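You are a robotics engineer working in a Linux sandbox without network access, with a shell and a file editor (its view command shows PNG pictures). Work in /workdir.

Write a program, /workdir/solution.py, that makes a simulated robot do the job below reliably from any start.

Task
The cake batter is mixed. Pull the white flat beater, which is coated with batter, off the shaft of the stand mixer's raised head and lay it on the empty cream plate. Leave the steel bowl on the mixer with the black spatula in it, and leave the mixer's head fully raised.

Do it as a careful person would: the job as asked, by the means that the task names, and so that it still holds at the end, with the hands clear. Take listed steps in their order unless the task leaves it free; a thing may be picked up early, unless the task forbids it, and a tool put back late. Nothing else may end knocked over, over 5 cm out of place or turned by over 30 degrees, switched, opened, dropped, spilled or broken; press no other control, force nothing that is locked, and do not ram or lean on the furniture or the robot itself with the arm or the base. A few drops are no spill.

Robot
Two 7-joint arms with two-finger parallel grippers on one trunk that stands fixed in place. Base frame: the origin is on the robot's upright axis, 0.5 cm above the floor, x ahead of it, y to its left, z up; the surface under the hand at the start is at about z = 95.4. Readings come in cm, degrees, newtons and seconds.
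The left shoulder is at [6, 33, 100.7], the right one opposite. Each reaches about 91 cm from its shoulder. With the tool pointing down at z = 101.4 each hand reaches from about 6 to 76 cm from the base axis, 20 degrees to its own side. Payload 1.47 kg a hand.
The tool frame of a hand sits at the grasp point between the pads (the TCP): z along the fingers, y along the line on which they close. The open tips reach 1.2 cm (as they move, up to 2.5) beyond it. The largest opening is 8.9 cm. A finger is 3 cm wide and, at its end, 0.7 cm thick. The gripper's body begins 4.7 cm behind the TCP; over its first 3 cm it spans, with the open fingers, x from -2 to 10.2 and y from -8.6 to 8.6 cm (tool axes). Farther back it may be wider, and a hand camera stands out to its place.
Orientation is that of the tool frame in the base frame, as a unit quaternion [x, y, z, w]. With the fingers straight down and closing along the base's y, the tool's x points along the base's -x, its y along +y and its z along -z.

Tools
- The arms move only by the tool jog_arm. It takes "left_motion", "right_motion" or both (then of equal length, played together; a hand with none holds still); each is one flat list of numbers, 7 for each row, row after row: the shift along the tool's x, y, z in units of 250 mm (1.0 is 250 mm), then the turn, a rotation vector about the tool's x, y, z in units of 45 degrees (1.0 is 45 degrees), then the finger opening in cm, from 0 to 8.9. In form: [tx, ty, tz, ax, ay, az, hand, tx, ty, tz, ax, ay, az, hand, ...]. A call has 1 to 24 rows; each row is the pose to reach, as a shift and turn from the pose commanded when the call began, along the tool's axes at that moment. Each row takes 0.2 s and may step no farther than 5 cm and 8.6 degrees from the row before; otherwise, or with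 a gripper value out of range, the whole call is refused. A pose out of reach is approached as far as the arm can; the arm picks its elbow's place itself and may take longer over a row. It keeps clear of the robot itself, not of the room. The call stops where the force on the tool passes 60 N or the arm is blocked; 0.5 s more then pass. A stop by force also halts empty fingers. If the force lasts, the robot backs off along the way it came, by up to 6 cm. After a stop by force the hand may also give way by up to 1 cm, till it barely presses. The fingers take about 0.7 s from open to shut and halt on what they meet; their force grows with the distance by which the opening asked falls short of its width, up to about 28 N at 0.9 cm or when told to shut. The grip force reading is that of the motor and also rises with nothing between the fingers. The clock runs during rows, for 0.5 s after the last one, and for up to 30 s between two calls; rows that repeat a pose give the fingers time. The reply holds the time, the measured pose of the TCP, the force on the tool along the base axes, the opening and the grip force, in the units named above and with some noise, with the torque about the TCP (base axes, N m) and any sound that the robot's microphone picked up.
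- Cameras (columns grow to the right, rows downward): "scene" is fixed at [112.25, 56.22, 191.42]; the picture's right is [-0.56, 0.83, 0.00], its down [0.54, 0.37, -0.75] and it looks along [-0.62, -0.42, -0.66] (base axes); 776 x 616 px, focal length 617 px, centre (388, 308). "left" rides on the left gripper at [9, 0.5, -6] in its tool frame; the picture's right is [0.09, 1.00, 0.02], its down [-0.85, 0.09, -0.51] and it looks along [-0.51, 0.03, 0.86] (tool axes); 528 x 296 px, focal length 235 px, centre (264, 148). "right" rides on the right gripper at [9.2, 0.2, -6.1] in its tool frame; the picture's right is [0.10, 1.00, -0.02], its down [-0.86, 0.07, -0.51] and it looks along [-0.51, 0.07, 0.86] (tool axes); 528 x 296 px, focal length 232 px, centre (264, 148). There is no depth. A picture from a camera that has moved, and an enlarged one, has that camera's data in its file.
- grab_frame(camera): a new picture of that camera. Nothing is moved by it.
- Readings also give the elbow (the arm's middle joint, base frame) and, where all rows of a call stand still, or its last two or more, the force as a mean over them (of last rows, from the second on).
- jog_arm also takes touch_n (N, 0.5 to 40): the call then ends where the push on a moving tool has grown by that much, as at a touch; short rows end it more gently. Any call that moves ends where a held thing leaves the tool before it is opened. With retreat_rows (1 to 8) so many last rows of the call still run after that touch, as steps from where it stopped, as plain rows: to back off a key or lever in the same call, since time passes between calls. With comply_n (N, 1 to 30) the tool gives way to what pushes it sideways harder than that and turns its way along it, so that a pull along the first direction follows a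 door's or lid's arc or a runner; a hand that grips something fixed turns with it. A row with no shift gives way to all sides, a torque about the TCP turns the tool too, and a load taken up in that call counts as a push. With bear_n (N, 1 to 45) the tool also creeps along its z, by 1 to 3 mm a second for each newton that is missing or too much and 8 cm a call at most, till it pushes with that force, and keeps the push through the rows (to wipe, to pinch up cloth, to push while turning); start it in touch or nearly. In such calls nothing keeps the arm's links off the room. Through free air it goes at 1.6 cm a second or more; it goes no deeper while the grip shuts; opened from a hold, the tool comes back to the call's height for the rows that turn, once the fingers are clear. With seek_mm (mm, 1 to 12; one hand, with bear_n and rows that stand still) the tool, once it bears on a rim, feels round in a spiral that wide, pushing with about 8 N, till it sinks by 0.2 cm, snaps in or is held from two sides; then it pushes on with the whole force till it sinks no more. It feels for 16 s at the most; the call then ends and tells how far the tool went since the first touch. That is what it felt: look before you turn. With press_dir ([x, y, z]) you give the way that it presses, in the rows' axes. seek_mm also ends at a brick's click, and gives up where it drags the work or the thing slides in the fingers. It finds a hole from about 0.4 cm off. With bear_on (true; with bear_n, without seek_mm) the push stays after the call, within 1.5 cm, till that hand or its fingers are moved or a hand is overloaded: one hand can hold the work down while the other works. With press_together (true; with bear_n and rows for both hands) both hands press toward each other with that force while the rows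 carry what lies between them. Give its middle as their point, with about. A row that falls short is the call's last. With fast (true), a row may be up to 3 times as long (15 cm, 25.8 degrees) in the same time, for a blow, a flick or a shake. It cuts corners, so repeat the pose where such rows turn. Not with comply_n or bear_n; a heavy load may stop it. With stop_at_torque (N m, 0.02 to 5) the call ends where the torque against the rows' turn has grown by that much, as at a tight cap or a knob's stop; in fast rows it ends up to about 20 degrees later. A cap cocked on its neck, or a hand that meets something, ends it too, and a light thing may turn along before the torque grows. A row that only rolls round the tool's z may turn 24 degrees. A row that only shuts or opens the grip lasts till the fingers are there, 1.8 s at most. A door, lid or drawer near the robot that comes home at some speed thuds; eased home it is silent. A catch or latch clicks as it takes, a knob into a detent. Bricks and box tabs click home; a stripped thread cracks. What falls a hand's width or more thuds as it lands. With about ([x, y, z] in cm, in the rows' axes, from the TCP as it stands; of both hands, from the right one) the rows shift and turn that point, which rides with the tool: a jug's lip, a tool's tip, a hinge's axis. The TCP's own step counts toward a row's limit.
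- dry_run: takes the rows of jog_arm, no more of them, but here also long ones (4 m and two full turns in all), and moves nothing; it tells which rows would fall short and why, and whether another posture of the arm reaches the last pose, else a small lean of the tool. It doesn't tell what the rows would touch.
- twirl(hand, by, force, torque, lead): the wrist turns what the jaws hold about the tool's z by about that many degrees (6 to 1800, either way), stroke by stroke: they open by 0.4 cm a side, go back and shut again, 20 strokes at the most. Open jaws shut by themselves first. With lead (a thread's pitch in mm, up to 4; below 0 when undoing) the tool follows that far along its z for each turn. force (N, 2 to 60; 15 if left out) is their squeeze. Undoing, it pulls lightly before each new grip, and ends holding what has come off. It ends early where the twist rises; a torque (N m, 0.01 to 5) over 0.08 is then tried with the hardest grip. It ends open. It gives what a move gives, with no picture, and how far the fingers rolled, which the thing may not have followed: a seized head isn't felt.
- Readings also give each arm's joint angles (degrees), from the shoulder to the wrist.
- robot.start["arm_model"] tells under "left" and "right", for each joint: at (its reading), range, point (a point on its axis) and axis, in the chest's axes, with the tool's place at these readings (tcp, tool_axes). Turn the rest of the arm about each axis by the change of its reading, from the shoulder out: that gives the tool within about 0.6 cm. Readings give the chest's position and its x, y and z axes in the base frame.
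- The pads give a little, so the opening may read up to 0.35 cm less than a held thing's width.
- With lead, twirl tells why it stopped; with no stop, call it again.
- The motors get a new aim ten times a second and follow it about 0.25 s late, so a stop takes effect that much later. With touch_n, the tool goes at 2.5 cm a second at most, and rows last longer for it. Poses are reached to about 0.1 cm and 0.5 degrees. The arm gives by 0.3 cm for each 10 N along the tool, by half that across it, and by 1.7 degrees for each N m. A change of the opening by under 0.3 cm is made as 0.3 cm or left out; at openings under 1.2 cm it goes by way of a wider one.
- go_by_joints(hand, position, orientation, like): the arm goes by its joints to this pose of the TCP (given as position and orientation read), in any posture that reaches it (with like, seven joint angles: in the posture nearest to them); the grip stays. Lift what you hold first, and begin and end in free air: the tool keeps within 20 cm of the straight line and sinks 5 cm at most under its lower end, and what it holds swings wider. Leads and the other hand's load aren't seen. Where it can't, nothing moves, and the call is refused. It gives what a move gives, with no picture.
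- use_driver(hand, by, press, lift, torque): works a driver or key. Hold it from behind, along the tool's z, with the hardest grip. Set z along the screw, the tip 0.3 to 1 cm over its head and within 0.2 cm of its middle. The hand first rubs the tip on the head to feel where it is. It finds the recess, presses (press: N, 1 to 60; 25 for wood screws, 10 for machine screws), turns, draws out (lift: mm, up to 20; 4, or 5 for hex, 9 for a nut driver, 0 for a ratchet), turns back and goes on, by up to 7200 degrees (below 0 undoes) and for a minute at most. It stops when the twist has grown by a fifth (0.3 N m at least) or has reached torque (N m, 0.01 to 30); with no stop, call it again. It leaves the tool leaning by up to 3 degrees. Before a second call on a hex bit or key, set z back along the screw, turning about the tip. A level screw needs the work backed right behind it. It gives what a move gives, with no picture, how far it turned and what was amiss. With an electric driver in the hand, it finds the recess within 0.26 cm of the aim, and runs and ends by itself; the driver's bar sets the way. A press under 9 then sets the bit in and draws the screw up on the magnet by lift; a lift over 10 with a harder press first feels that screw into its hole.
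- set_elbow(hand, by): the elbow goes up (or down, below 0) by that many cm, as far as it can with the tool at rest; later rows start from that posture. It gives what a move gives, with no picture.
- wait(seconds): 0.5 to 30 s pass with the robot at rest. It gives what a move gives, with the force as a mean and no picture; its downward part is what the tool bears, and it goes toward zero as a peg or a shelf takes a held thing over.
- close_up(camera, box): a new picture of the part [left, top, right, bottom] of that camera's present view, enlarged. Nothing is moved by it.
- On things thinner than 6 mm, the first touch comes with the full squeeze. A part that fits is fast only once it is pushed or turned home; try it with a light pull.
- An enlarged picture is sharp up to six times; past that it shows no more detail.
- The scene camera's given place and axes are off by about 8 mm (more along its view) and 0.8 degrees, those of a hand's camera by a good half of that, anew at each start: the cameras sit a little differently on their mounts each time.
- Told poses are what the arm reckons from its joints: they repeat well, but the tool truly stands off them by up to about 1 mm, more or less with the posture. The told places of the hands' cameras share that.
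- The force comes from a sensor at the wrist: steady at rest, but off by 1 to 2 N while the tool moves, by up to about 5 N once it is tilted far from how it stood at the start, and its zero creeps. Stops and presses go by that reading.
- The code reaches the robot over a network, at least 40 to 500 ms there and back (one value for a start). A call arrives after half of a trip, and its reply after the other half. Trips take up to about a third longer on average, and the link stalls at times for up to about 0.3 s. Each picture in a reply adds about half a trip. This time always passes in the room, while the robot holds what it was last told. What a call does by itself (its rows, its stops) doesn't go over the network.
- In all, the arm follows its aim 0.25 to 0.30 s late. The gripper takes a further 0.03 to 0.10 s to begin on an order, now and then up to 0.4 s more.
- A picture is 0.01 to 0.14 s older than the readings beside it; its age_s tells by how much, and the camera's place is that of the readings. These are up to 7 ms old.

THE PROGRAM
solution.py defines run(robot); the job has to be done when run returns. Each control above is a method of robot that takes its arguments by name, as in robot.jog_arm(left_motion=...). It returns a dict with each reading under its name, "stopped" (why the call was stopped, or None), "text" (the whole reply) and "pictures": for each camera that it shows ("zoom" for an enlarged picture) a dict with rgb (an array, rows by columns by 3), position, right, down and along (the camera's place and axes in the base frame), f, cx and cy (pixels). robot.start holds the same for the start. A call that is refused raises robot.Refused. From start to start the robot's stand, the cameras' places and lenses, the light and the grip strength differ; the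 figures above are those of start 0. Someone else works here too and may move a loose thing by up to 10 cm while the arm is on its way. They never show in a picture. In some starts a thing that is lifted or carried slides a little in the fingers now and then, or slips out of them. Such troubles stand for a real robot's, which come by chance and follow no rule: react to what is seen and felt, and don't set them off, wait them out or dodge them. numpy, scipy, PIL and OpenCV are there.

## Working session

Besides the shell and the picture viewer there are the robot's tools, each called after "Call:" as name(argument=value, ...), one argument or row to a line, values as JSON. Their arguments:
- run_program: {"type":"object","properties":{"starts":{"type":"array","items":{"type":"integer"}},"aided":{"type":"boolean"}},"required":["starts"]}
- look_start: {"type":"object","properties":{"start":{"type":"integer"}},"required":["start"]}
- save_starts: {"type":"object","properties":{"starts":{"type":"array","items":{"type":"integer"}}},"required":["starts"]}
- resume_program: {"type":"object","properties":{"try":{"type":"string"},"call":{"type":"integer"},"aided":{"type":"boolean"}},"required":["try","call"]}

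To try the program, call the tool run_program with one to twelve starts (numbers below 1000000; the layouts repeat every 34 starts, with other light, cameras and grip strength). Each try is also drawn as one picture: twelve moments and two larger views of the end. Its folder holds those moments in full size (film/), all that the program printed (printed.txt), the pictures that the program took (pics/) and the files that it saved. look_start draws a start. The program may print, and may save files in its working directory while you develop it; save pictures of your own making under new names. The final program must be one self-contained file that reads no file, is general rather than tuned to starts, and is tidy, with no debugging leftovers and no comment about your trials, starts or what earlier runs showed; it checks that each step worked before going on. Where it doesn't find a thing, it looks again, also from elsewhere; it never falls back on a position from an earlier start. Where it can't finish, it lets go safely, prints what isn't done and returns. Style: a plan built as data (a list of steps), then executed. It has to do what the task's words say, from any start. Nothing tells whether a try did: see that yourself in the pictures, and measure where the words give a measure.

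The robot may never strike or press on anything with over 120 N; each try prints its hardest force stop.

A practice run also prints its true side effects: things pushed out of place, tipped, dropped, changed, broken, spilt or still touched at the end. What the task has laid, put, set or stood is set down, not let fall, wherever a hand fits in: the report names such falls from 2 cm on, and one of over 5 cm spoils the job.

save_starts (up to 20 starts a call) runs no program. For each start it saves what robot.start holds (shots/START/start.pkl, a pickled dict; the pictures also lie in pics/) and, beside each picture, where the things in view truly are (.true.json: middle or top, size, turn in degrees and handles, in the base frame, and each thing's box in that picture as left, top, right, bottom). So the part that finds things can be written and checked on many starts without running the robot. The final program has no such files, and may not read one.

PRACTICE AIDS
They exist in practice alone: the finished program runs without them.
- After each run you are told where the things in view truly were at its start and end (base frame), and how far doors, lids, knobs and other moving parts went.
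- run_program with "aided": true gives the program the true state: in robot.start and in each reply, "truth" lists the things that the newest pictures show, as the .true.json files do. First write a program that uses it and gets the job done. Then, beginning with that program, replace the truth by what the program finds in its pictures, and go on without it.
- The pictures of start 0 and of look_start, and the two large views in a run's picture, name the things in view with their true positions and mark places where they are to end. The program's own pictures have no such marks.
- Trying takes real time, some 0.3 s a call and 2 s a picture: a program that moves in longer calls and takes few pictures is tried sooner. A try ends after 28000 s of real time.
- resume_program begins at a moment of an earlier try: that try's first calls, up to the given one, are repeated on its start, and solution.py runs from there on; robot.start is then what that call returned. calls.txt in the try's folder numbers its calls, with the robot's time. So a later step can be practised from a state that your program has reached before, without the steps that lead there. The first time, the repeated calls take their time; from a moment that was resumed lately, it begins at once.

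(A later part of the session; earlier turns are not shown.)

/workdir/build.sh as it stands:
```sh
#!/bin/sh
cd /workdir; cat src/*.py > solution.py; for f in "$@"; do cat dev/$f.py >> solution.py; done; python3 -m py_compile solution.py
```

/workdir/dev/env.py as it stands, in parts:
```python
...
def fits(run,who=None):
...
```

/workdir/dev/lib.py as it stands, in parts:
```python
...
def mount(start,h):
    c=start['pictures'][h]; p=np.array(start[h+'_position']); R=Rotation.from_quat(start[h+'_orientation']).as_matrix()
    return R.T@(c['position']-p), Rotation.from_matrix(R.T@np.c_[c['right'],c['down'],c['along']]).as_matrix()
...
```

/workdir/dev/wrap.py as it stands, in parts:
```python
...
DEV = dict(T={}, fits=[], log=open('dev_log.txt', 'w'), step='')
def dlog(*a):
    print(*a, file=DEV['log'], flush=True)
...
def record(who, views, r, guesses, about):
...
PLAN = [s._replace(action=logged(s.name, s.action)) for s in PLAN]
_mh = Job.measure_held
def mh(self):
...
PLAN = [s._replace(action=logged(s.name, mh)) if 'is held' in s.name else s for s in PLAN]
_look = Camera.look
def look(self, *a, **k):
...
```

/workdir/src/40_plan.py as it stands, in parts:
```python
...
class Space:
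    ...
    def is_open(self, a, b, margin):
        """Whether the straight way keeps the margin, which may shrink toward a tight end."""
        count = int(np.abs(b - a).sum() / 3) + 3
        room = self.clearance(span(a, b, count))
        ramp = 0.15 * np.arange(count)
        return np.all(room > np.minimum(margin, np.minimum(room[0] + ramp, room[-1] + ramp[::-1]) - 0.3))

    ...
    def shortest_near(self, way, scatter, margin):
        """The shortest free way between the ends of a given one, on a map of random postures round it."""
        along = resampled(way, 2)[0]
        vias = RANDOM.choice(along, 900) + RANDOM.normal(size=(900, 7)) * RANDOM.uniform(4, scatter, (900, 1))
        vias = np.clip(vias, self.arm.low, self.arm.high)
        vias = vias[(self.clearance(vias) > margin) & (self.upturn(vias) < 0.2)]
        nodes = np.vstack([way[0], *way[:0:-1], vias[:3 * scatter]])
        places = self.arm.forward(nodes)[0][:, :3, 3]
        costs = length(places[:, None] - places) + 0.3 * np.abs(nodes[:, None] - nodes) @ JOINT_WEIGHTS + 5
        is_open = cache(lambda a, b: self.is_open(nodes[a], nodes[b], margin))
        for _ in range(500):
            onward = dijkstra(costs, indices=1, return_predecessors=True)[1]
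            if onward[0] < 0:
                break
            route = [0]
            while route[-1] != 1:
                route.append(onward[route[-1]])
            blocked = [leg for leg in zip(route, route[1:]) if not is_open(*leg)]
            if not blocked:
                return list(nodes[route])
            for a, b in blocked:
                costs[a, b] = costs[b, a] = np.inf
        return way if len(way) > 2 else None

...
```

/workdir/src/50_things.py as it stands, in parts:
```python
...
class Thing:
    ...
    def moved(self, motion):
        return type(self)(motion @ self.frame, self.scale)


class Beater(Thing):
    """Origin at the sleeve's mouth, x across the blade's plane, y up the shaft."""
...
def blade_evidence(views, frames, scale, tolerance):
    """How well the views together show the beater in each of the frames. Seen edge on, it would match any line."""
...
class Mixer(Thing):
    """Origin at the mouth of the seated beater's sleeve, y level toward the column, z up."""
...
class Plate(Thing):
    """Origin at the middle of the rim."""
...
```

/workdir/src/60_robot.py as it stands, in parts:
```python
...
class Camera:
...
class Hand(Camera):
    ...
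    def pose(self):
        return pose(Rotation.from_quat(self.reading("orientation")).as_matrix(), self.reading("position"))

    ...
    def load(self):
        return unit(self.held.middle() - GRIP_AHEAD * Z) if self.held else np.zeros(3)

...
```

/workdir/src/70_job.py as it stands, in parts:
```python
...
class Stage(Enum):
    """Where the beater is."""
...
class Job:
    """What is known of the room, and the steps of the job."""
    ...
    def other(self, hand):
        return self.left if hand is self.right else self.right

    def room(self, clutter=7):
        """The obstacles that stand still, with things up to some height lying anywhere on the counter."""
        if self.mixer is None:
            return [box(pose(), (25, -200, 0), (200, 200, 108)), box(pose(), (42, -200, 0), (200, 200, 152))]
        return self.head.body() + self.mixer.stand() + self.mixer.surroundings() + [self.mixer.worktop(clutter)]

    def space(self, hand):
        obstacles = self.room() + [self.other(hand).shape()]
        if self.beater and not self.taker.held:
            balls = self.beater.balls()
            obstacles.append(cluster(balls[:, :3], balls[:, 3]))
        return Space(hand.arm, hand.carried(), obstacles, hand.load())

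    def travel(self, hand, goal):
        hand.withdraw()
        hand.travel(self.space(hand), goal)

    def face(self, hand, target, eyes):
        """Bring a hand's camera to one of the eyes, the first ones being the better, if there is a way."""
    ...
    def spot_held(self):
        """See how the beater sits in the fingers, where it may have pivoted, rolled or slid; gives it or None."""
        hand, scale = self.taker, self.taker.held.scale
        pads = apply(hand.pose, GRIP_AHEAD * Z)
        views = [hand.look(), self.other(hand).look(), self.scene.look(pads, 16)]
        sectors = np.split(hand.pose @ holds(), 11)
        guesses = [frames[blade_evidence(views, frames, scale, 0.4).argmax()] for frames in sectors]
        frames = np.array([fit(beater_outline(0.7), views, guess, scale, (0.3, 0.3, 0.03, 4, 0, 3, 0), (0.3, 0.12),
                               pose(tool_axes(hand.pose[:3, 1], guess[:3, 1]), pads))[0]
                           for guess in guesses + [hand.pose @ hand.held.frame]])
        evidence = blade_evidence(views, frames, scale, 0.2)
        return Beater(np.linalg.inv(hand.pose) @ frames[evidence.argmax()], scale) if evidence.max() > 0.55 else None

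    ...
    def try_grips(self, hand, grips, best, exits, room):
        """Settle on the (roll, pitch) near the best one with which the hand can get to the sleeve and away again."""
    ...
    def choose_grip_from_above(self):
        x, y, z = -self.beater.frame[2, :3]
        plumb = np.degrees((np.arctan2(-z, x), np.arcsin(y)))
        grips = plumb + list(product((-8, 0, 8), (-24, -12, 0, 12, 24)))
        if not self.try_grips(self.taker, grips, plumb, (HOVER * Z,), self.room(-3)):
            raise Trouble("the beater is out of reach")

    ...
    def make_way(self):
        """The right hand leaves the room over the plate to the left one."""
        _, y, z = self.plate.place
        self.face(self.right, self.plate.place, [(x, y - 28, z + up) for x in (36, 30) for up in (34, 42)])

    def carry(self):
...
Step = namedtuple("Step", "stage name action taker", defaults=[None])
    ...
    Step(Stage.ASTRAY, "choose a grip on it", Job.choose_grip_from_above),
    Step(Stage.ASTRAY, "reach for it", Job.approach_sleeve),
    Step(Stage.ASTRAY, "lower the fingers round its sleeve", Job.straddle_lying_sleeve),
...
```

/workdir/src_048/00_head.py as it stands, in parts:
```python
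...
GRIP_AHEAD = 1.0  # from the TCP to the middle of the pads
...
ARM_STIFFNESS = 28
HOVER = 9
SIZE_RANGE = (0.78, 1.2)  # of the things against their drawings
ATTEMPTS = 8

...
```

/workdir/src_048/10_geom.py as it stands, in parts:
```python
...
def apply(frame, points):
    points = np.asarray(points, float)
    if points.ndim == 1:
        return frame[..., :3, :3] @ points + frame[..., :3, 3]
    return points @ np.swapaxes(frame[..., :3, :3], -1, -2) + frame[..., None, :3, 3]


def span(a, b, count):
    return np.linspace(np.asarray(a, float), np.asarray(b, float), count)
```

```bash
cd /workdir && python - <<'EOF'
def sub(f, a, b):
    p='src/'+f; s=open(p).read(); assert s.count(a)==1,(f,a,s.count(a)); open(p,'w').write(s.replace(a,b))
sub('40_plan.py','''        """Whether the straight way keeps the margin, which may shrink toward a tight end."""
        count = int(np.abs(b - a).sum() / 3) + 3
''','''        """Whether the straight way keeps the load down and keeps the margin, which may shrink toward a tight end."""
        count = int(np.abs(b - a).sum() / 3) + 3
        upturn = self.upturn(span(a, b, 10))
        if upturn.max() > max(upturn[0], upturn[-1], MOST_UPTURN):
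            return False
''')
sub('40_plan.py','self.upturn(vias) < 0.2','self.upturn(vias) < MOST_UPTURN')
sub('00_head.py','HOVER = 9\n','HOVER = 9\nMOST_UPTURN = 0.1  # sine of the angle by which a carried beater may point upward\n')
sub('70_job.py','''        hand.travel(self.space(hand), goal)
''','''        if hand.held:
            with suppress(Refusal):
                return hand.travel(self.space(hand, hand.load()), goal)
        hand.travel(self.space(hand), goal)
''')
sub('70_job.py','def space(self, hand):','def space(self, hand, load=(0, 0, 0)):')
sub('70_job.py','obstacles, hand.load())','obstacles, load)')
sub('60_robot.py','GRIP_AHEAD * Z) if self.held else np.zeros(3)','GRIP_AHEAD * Z)')
EOF
python dev/carry.py src 90 156 | cut -c1-150
```

```text
0 r |  -6 up -0.1 hops  5 cpu  2.1 j[ 71  14  64 -87] |  90 up -0.9 hops  1 cpu  0.2 j | 156 up -0.2 hops 10 cpu  1.5 j
1 r |  -6 up -0.1 hops  6 cpu  2.1 j[ 55 -18  73 -78] |  90 up -0.8 hops  1 cpu  0.2 j | 156 up -0.2 hops  6 cpu  1.0 j
2 l |  18 up  0.0 hops  5 cpu  1.8 j[48  8 46 47] |  90 up -0.7 hops  2 cpu  0.4 j | 156 up -0.1 hops  6 cpu  1.6 j
3 r |  -6 up -0.1 hops  6 cpu  2.4 j[ 70  -6  60 -91] |  90 up -0.9 hops  1 cpu  0.2 j | 156 up -0.2 hops  8 cpu  1.1 j
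4 r |  -6 up -0.1 hops  6 cpu  6.1 j[116 -34  48 -37] |  90 up -0.8 hops  1 cpu  0.2 j | 156 up -0.2 hops  6 cpu  1.4 j
5 r |  -0 up -0.1 hops  6 cpu  2.0 j[120 -34  45 -31] |  90 up -0.9 hops  1 cpu  0.2 j | 156 up -0.2 hops  5 cpu  1.1 j
6 r |  -6 up -0.1 hops  6 cpu  6.5 j[108 -18  37 -66] |  90 up -0.8 hops  1 cpu  0.2 j | 156 up -0.2 hops  6 cpu  1.3 j
7 r |  -6 up -0.1 hops  5 cpu  1.5 j[ 68   5  54 -99] |  90 up -0.8 hops  1 cpu  0.2 j | 156 up -0.2 hops 10 cpu  1.4 j
8 r |   0 up -0.1 hops  6 cpu  2.8 j[120 -30  41 -43] |  90 up -0.9 hops  1 cpu  0.2 j | 156 up -0.1 hops  6 cpu  1.1 j
9 r |   0 up -0.1 hops  6 cpu  5.4 j[105 -17  44 -41] |  90 up -0.9 hops  1 cpu  0.2 j | 156 up -0.2 hops  4 cpu  1.2 j
10 r |  -6 up -0.1 hops  5 cpu  1.6 j[ 55   5  58 -96] |  90 up -0.8 hops  1 cpu  0.2 j | 156 up -0.2 hops  8 cpu  1.6 j
11 r |  -6 up -0.1 hops  6 cpu  2.4 j[126 -50  42 -29] |  90 up -0.8 hops  1 cpu  0.2 j | 156 up -0.2 hops  4 cpu  1.3 j
12 r |  -6 up -0.1 hops  5 cpu  2.1 j[ 75 -22  61 -83] |  90 up -0.9 hops  1 cpu  0.2 j | 156 up -0.1 hops 13 cpu  1.9 j
13 r |  -6 up -0.1 hops  6 cpu  5.5 j[111 -33  52 -37] |  90 up -0.8 hops  1 cpu  0.2 j | 156 up -0.2 hops  4 cpu  1.5 j
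14 r |   0 up -0.1 hops  6 cpu  1.7 j[130 -36  40 -39] |  90 up -0.8 hops  1 cpu  0.2 j | 156 up -0.2 hops  6 cpu  1.0 j
15 r |  -6 up  1.0 hops 12 cpu  8.9 j[ 53  16  46 -90] |  90 up -0.7 hops  1 cpu  0.2 j | 156 up -0.2 hops  8 cpu  1.4 j
16 r |  -6 up -0.1 hops 12 cpu  5.0 j[ 97 -29  44 -56] |  90 up -0.8 hops  1 cpu  0.2 j | 156 up -0.2 hops  6 cpu  1.1 j
17 r |  -6 up -0.1 hops  6 cpu  3.7 j[125 -43  31 -42] |  90 up -0.9 hops  1 cpu  0.2 j | 156 up -0.2 hops  5 cpu  1.3 j
18 r |  -6 up -0.1 hops  6 cpu  2.1 j[ 74 -17  51 -88] |  90 up -0.8 hops  1 cpu  0.2 j | 156 up -0.2 hops 12 cpu  1.3 j
19 r |   0 up -0.1 hops  6 cpu  6.7 j[122 -34  39 -44] |  90 up -0.8 hops  1 cpu  0.2 j | 156 up -0.2 hops  5 cpu  1.6 j
20 r |  -0 up -0.1 hops  6 cpu  2.3 j[124 -37  53 -18] |  90 up -0.8 hops  1 cpu  0.2 j | 156 up -0.2 hops  3 cpu  1.0 j
21 r | -12 up -0.1 hops  6 cpu  2.1 j[  62   10   54 -107] |  90 up -0.8 hops  1 cpu  0.2 j | 156 up -0.2 hops 13 cpu  1.6 j
22 r |  -0 up -0.1 hops  6 cpu  6.1 j[122 -36  47 -25] |  90 up -0.9 hops  1 cpu  0.2 j | 156 up -0.2 hops  4 cpu  1.1 j
23 r |  -0 up -0.1 hops  5 cpu  2.7 j[118 -31  42 -38] |  90 up -0.8 hops  1 cpu  0.2 j | 156 up -0.2 hops  6 cpu  1.0 j
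24 r |  -6 up -0.1 hops  5 cpu  6.0 j[117 -35  48 -40] |  90 up -0.8 hops  1 cpu  0.2 j | 156 up -0.2 hops  6 cpu  1.4 j
25 r |  -6 up -0.1 hops  5 cpu  2.0 j[ 77  -8  52 -80] |  90 up -0.8 hops  1 cpu  0.2 j | 156 up -0.2 hops  6 cpu  1.4 j
26 r |   0 up -0.1 hops  6 cpu  5.3 j[118 -32  44 -33] |  90 up -0.8 hops  1 cpu  0.2 j | 156 up -0.2 hops  4 cpu  1.2 j
27 r |  -0 up -0.1 hops  5 cpu  5.4 j[109 -19  38 -55] |  90 up -0.8 hops  1 cpu  0.2 j | 156 up -0.2 hops  6 cpu  1.2 j
28 r |  -6 up -0.1 hops  6 cpu  3.6 j[117 -28  37 -54] |  90 up -0.8 hops  1 cpu  0.2 j | 156 up -0.2 hops  6 cpu  1.4 j
29 r |  -6 up  0.9 hops  8 cpu  8.0 j[ 57  51  71 -84] |  90 up -0.8 hops  1 cpu  0.2 j | 156 up -0.2 hops  9 cpu  1.9 j
30 r |   0 up  0.0 hops  6 cpu  9.6 j[111 -29  45 -31] |  90 up -0.9 hops  1 cpu  0.2 j | 156 up -0.2 hops  5 cpu  1.3 j
31 r |  -6 up -0.1 hops  6 cpu  1.6 j[ 84  -3  58 -78] |  90 up -0.9 hops  1 cpu  0.3 j | 156 up -0.2 hops 12 cpu  1.2 j
32 r |  -6 up -0.1 hops  6 cpu  3.5 j[119 -41  44 -24] |  90 up -0.9 hops  1 cpu  0.2 j | 156 up -0.2 hops  6 cpu  1.4 j
36 l |  18 up  0.0 hops  9 cpu  1.3 j[ 46 -29  45  80] |  90 up -0.7 hops  1 cpu  0.2 j | 156 up -0.2 hops  8 cpu  1.3 j
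70 l |  18 up  0.1 hops 10 cpu  5.7 j[42 30 48 60] |  90 up -0.7 hops  1 cpu  0.2 j | 156 up -0.2 hops  8 cpu  1.2 j
104 l |  18 up  0.1 hops 14 cpu  8.0 j[38 84 64 52] |  90 up -0.7 hops  1 cpu  0.2 j | 156 up -0.2 hops  8 cpu  1.0 j
138 l |  18 up  0.6 hops  8 cpu  9.0 j[39 17 49 65] |  90 up -0.7 hops  1 cpu  0.2 j | 156 up -0.2 hops  7 cpu  1.3 j
206 l |  18 up  0.1 hops 10 cpu  2.7 j[37 35 57 42] |  90 up -0.7 hops  2 cpu  0.2 j | 156 up -0.2 hops  8 cpu  1.3 j
3470 l |  18 up  0.1 hops  9 cpu  7.9 j[37 30 56 43] |  90 up -0.7 hops  2 cpu  0.2 j | 156 up -0.2 hops  8 cpu  1.3 j
3433 l |  18 up  0.1 hops  8 cpu  4.3 j[53 53 56 41] |  90 up -0.7 hops  3 cpu  0.8 j | 156 up -0.2 hops  8 cpu  1.1 j
```

```bash
cd /workdir && sed -i 's/^S=list(range(33))+\(.*\)/S=eval(os.environ.get("S","list(range(33))+\1"))\nMOST_UPTURN=float(os.environ.get("U",globals().get("MOST_UPTURN",0)))/' dev/carry.py && for u in 0.1 0.25; do echo U=$u; U=$u S="[15,29,49,83,117,219,253,138,206,3470,3433,104]*2" python dev/carry.py src | awk '{printf "%s:%s(%s,%ss) ",$1,$6,$8,$10}'; echo; done
```

```text
U=0.1
15:0.9(12,9.2s) 29:1.0(16,8.4s) 49:1.0(8,8.4s) 83:0.8(12,17.0s) 117:0.9(12,7.8s) 219:0.9(8,8.6s) 253:1.0(12,7.8s) 138:0.0(9,1.5s) 206:0.1(7,3.4s) 3470:0.8(9,9.0s) 3433:0.1(8,3.4s) 104:0.0(6,2.2s) 15:1.0(12,8.2s) 29:0.9(8,8.4s) 49:1.0(12,8.0s) 83:1.0(8,8.3s) 117:0.9(12,8.2s) 219:1.0(12,7.9s) 253:0.8(11,12.3s) 138:0.1(8,4.7s) 206:0.1(11,9.1s) 3470:0.1(8,3.8s) 3433:0.7(6,8.8s) 104:0.0(6,1.8s) 
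U=0.25
15:0.9(12,8.9s) 29:1.0(16,8.4s) 49:1.0(8,8.0s) 83:0.8(12,16.4s) 117:0.9(12,7.8s) 219:0.9(8,8.5s) 253:1.0(12,7.5s) 138:0.0(10,2.2s) 206:0.2(7,2.8s) 3470:0.2(9,6.5s) 3433:0.2(8,2.4s) 104:0.2(12,4.5s) 15:1.0(12,8.2s) 29:0.9(8,8.5s) 49:1.0(12,7.8s) 83:0.9(8,8.2s) 117:0.9(8,7.6s) 219:1.0(12,7.6s) 253:0.2(11,3.4s) 138:0.0(5,1.8s) 206:0.1(7,3.0s) 3470:0.2(7,2.8s) 3433:0.2(9,3.4s) 104:0.2(10,6.2s) 
```

```bash
cd /workdir && python - <<'EOF'
def sub(f, a, b):
    p='src/'+f; s=open(p).read(); assert s.count(a)==1,(f,a,s.count(a)); open(p,'w').write(s.replace(a,b))
sub('00_head.py','MOST_UPTURN = 0.1 ','MOST_UPTURN = 0.25 ')
sub('40_plan.py','''        is_open = cache(''','''        if np.any(self.load):
            costs[self.upturn(span(nodes[:, None], nodes, 5)[1:-1]).max(0) > MOST_UPTURN] = np.inf
        is_open = cache(''')
EOF
S="[15,29,49,83,117,219,253,138,206,3470,3433,104]*2" python dev/carry.py src | awk '{printf "%s:%s(%s,%ss) ",$1,$6,$8,$10}'
```

```text
15:0.2(23,1.2s) 29:0.2(14,1.1s) 49:0.2(14,1.0s) 83:0.2(16,1.4s) 117:0.2(21,1.4s) 219:0.2(20,2.1s) 253:0.2(20,1.3s) 138:0.2(10,2.0s) 206:0.2(8,1.7s) 3470:0.2(8,1.3s) 3433:0.2(8,2.0s) 104:0.0(5,1.3s) 15:0.2(24,1.2s) 29:0.2(18,1.9s) 49:0.2(17,1.2s) 83:0.2(20,1.1s) 117:0.2(13,1.0s) 219:0.2(14,0.9s) 253:0.2(16,1.0s) 138:0.2(11,2.6s) 206:0.2(12,4.8s) 3470:0.2(8,1.5s) 3433:0.2(8,1.9s) 104:0.0(5,1.6s) 
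```

```bash
cd /workdir && python - <<'EOF'
def sub(f, a, b):
    p=f if '/' in f else 'src/'+f; s=open(p).read(); assert s.count(a)==1,(f,a,s.count(a)); open(p,'w').write(s.replace(a,b))
sub('70_job.py','''        if not self.try_grips(self.taker, grips, plumb, (HOVER * Z,), self.room(-3)):
''','''        hands = (self.taker, self.other(self.taker))
        if not any(self.try_grips(hand, grips, plumb, (HOVER * Z,), self.room(-3)) for hand in hands):
''')
sub('70_job.py','''        """The right hand leaves the room over the plate to the left one."""
        _, y, z = self.plate.place
        self.face(self.right, self.plate.place, [(x, y - 28, z + up) for x in (36, 30) for up in (34, 42)])
''','''        """The free hand leaves the room over the plate to the other one."""
        hand, (_, y, z) = self.other(self.taker), self.plate.place
        aside = 28 if hand is self.left else -28
        self.face(hand, self.plate.place, [(x, y + aside, z + up) for x in (36, 30) for up in (34, 42)])
''')
sub('70_job.py','''    Step(Stage.ASTRAY, "reach for it"''','''    Step(Stage.ASTRAY, "make way", Job.make_way),
    Step(Stage.ASTRAY, "reach for it"''')
s=open('dev/wrap.py').read(); i=s.index('_mh = Job.measure_held'); j=s.index('_look = Camera.look')
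s=s[:i]+'''_mh = Job.spot_held
def mh(self):
    DEV['seen'] = []; before = self.taker.held
    h = _mh(self)
    if h is None: dlog('  TROUBLE? held not seen')
    r, h = h, h or before
    b = h.moved(self.taker.pose)
    record('measure_held', DEV['seen'], (b.frame, b.scale, np.array([blade_evidence([v], b.frame[None], b.scale, 0.2)[0] for v in DEV['seen']])), [(before.frame, before.scale)], None)
    dlog('  FIT   pitch %.0f roll %.0f' % (-np.degrees(np.arctan2(-h.frame[2, 1], -h.frame[0, 1])), np.degrees(np.arcsin(-h.frame[1, 0]))), 'grip at', apply(np.linalg.inv(h.frame), GRIP_AHEAD * Z))
    return r
Job.spot_held = mh
'''+s[j:]
open('dev/wrap.py','w').write(s)
open('dev/res2.py','w').write('''
_init = Job.__init__
def init(job, robot):
    now = robot.start
    class R:
        start = pickle.load(open('/workdir/shots/3470/start.pkl', 'rb'))
        def __getattr__(self, k): return getattr(robot, k)
    _init(job, R()); job.link.readings.update(now)
    F = pickle.load(open('/workdir/runs/050_start3470/fits.pkl', 'rb'))
    first = lambda who: [f for f in F if f['who'] == who]
    job.mixer = Mixer(*first('find_mixer')[-1]['result'][:2]); job.head = job.mixer.head
    job.plate = Plate(*first('spot_plate')[0]['result'][:2]); job.beater = job.mixer.seated
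    f = first('measure_held')[0]; r = f['readings']; P = pose(Rotation.from_quat(r['left_orientation']).as_matrix(), r['left_position'])
    job.taker = job.left; job.left.slack = 0.2; job.scene.slack = 0.5
    job.left.fix = np.linalg.inv(P) @ f['views'][0]['frame'] @ np.linalg.inv(job.left.mount.frame)
    job.right.fix = np.linalg.inv(first('calibrate')[2]['result'][0]); job.right.slack = 0.2
    a = first('align')[0]; job.scene.fix = a['guesses'][0][0] @ np.linalg.inv(a['result'][0])
    if now['left_gripper_width'] < 2.5:
        job.left.held = Beater(np.linalg.inv(P) @ f['result'][0], f['result'][1]); job.left.opening = 0; job.stage = Stage.HELD
    else: job.stage = Stage.LOOSE
Job.__init__ = init
''')
EOF
./build.sh wrap res2
```

```text
(no output)
```

Call:
resume_program(
  try="049_start3470",
  call=100,
  aided=true,
)

```text
start 3470: the program ran to its end; ended at 192 s after 45 calls; force stops 0; side effects: none; picture: runs/054_start3470/film.png
truly, at the start (base frame, cm): flat beater middle [76.1, 27.4, 126.0], turned 50.0 degrees; cream side plate middle [80.6, -9.0, 98.3], turned 51.0 degrees; vanilla bottle cap middle [54.9, -62.6, 114.7], turned 176.0 degrees; vanilla bottle middle [54.9, -62.6, 105.6], turned 176.0 degrees; wire whisk middle [69.9, -31.2, 99.0], turned 69.0 degrees
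truly, at the end (base frame, cm): flat beater middle [80.6, -9.9, 98.8], turned 115.0 degrees; cream side plate middle [80.6, -9.0, 98.3], turned 50.0 degrees; rubber spatula middle [73.4, 19.6, 113.5], turned -109.0 degrees; vanilla bottle cap middle [54.9, -62.6, 114.7], turned 176.0 degrees; plastic chopping board middle [72.7, -14.5, 96.7], turned 85.0 degrees; steel mixing bowl middle [76.1, 26.0, 108.6], turned 84.0 degrees; beater shaft middle [75.9, 34.3, 130.5], turned to 1.3 degrees (shut 0.0, open 360.0); mixer gear hub middle [75.9, 35.3, 133.0], turned to 0.6 degrees (shut 0.0, open 360.0); wire whisk middle [69.9, -31.2, 99.0], turned 69.0 degrees; vanilla bottle middle [54.9, -62.6, 105.6], turned 176.0 degrees
truly, parts that move: mixer gear hub turns from 0 (shut) to 360 (open) degrees: 0.6 at the start, 0.6 to 0.6 on the way, 0.6 at the end; beater shaft turns from 0 (shut) to 360 (open) degrees: 1.3 at the start, 1.3 to 1.3 on the way, 1.3 at the end
done: the beater lies on the plate
```

Call:
resume_program(
  try="049_start3470",
  call=137,
  aided=true,
)

```text
start 3470: the program ran to its end; ended at 271 s after 78 calls; force stops 0; side effects: whisk was pushed out of place; picture: runs/055_start3470/film.png
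truly, at the start (base frame, cm): flat beater middle [76.1, 27.4, 126.0], turned 50.0 degrees; cream side plate middle [80.6, -9.0, 98.3], turned 51.0 degrees; vanilla bottle cap middle [54.9, -62.6, 114.7], turned 176.0 degrees; vanilla bottle middle [54.9, -62.6, 105.6], turned 176.0 degrees; wire whisk middle [69.9, -31.2, 99.0], turned 69.0 degrees
truly, at the end (base frame, cm): flat beater middle [81.5, -8.4, 98.8], turned 13.0 degrees; cream side plate middle [80.9, -8.8, 98.3], turned 51.0 degrees; plastic chopping board middle [72.7, -14.5, 96.7], turned 85.0 degrees; wire whisk middle [74.0, -37.6, 98.7], turned 43.0 degrees; beater shaft middle [75.9, 34.3, 130.5], turned to 1.3 degrees (shut 0.0, open 360.0); rubber spatula middle [73.4, 19.6, 113.5], turned -109.0 degrees; mixer gear hub middle [75.9, 35.3, 133.0], turned to 0.6 degrees (shut 0.0, open 360.0); steel mixing bowl middle [76.1, 26.0, 108.6], turned 84.0 degrees; mixer head middle [75.6, 46.2, 129.3], turned to 57.0 degrees (shut 0.0, open 57.0)
truly, parts that move: beater shaft turns from 0 (shut) to 360 (open) degrees: 1.3 at the start, 1.3 to 1.3 on the way, 1.3 at the end; mixer gear hub turns from 0 (shut) to 360 (open) degrees: 0.6 at the start, 0.6 to 0.6 on the way, 0.6 at the end; mixer head turns from 0 (shut) to 57 (open) degrees: 57 at the start, 57 to 57 on the way, 57 at the end
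could not see it lie on the plate: the beater is not well on the plate
done: the beater lies on the plate
```

```bash
cd /workdir && for r in 054 055; do grep -E "STEP|FIT|TROUBLE|JUMP|stopped" runs/${r}_start3470/dev_log.txt | sed -E 's/ M \[[^]]*\]//' | cut -c1-130; echo; done; python - <<'EOF'
from PIL import Image
a=Image.open('runs/054_start3470/film.png').crop((0,0,1280,600)); b=Image.open('runs/055_start3470/film.png').crop((0,0,1280,600))
s=Image.new('RGB',(1280,1200)); s.paste(a,(0,0)); s.paste(b,(0,600)); s.save('/tmp/two.png')
EOF
```

```text
STEP see how the beater is held t 140.8
  FIT measure_held [0.07 0.59 0.13] [ 0.16 -0.08 -0.03] tilt 1.1 yaw 0.7
  FIT   pitch -152 roll 14 grip at [ 1.48 -1.54 -0.39]
STEP make way t 140.8
STEP carry the beater to the plate t 146.1
STEP line it up t 158.9
  FIT measure_held [0.07 0.13 0.44] [-0.03  0.17  0.01] tilt -1.2 yaw -0.1
  FIT   pitch -149 roll 15 grip at [ 1.92 -1.67 -0.5 ]
  FIT spot_plate [0.89 0.73 0.75] [ 0.19  0.16 -0.15] s 1.010
STEP lower it onto the plate t 160.0
    25 l [74.58, -10.33, 103.48] F [0.5, 0.1, -2.4] w 1.95 24.8 IN [-4.1 -0.   5.3] g [0.3 0.6 0.8] stopped in row 12 (left hand):
STEP see that the plate is under it t 173.0
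  FIT spot_plate [0.46 0.33 0.83] [ 0.29  0.1  -0.15] s 1.010
STEP let go of it t 173.0
STEP find the beater t 180.1
  FIT measure_beater [0.76 0.8 ] [ 0.79  0.08 -0.23] tilt -1.4 yaw 0.9
STEP see it lie on the plate t 188.9
  FIT spot_plate [0.91 0.76 0.97] [ 0.13  0.12 -0.15] s 1.010
STEP see that the head is fully raised t 188.9

STEP find the beater t 184.7
  FIT measure_beater [0.   0.21] [ 3.12 54.34 -6.36] tilt 14.5 yaw 57.9
  FIT likely_lyings [0.74 0.75] [0.2  0.19 0.04] tilt 0.4 yaw 0.6
  FIT measure_beater [0.8 0.7] [0.49 0.31 0.31] tilt -0.6 yaw 0.8
STEP see it lie on the plate t 191.3
  FIT spot_plate [0.76 0.66 0.82] [ 0.1   0.15 -0.15] s 1.010
  TROUBLE the beater is not well on the plate
STEP look at the stray beater t 191.3
  FIT measure_beater [0.82 0.71] [0.78 0.27 0.29] tilt -0.6 yaw 0.9
STEP choose a grip on it t 199.8
STEP make way t 199.8
STEP reach for it t 208.6
  FIT calibrate [0.9 0.9] [-0.07  0.02  0.11]
  FIT measure_beater [0.66] [ 0.65 -0.11 -0.01] tilt -0.6 yaw 0.9
  FIT measure_beater [0.63 0.56] [ 0.39  0.   -0.  ] tilt -0.6 yaw 0.8
STEP lower the fingers round its sleeve t 219.0
STEP grip the sleeve again t 224.9
STEP pick the beater up t 226.4
STEP see how the beater is held t 230.8
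  FIT measure_held [0.46 0.52 0.24] [0.03 0.06 0.04] tilt -0.8 yaw 0.9
  FIT   pitch 12 roll 9 grip at [ 0.3  -1.55  0.1 ]
STEP carry the beater to the plate t 230.8
STEP line it up t 239.1
  FIT measure_held [0.48 0.14 0.44] [ 0.06  0.13 -0.15] tilt 1.4 yaw 0.5
  FIT   pitch 9 roll 8 grip at [ 0.02 -1.52  0.12]
  FIT spot_plate [0.78 0.22 0.66] [ 0.43  0.05 -0.15] s 1.010
STEP lower it onto the plate t 240.3
    58 r [78.86, -3.68, 101.99] F [0.0, 0.1, -1.3] w 1.95 25.5 IN [5.8 0.  0. ] g [0.3 0.5 0.8] stopped in row 14 (right hand): th
STEP see that the plate is under it t 251.9
  FIT spot_plate [0.57 0.18 0.75] [ 0.28  0.08 -0.15] s 1.010
STEP let go of it t 251.9
STEP find the beater t 259.2
  FIT measure_beater [0.81 0.73] [0.94 0.06 0.29] tilt 0.7 yaw 1.1
STEP see it lie on the plate t 267.8
  FIT spot_plate [0.88 0.91 0.96] [ 0.34  0.06 -0.15] s 1.010
STEP see that the head is fully raised t 267.8
```

View /tmp/two.png

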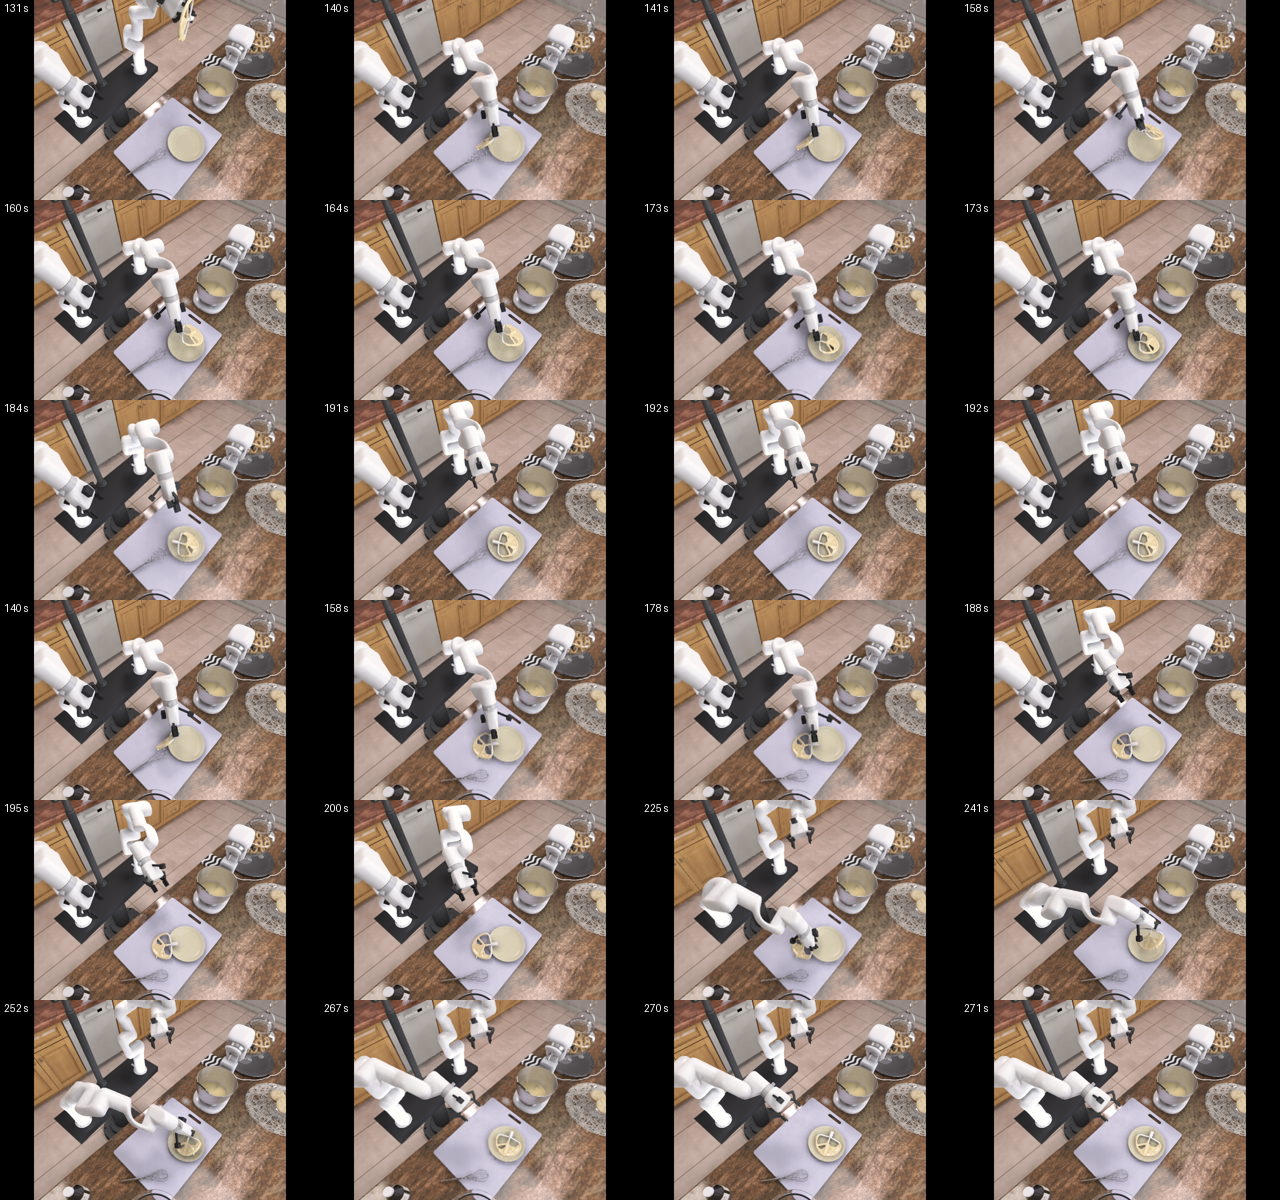

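```bash
cd /workdir && ./build.sh wrap
```

```text
(no output)
```

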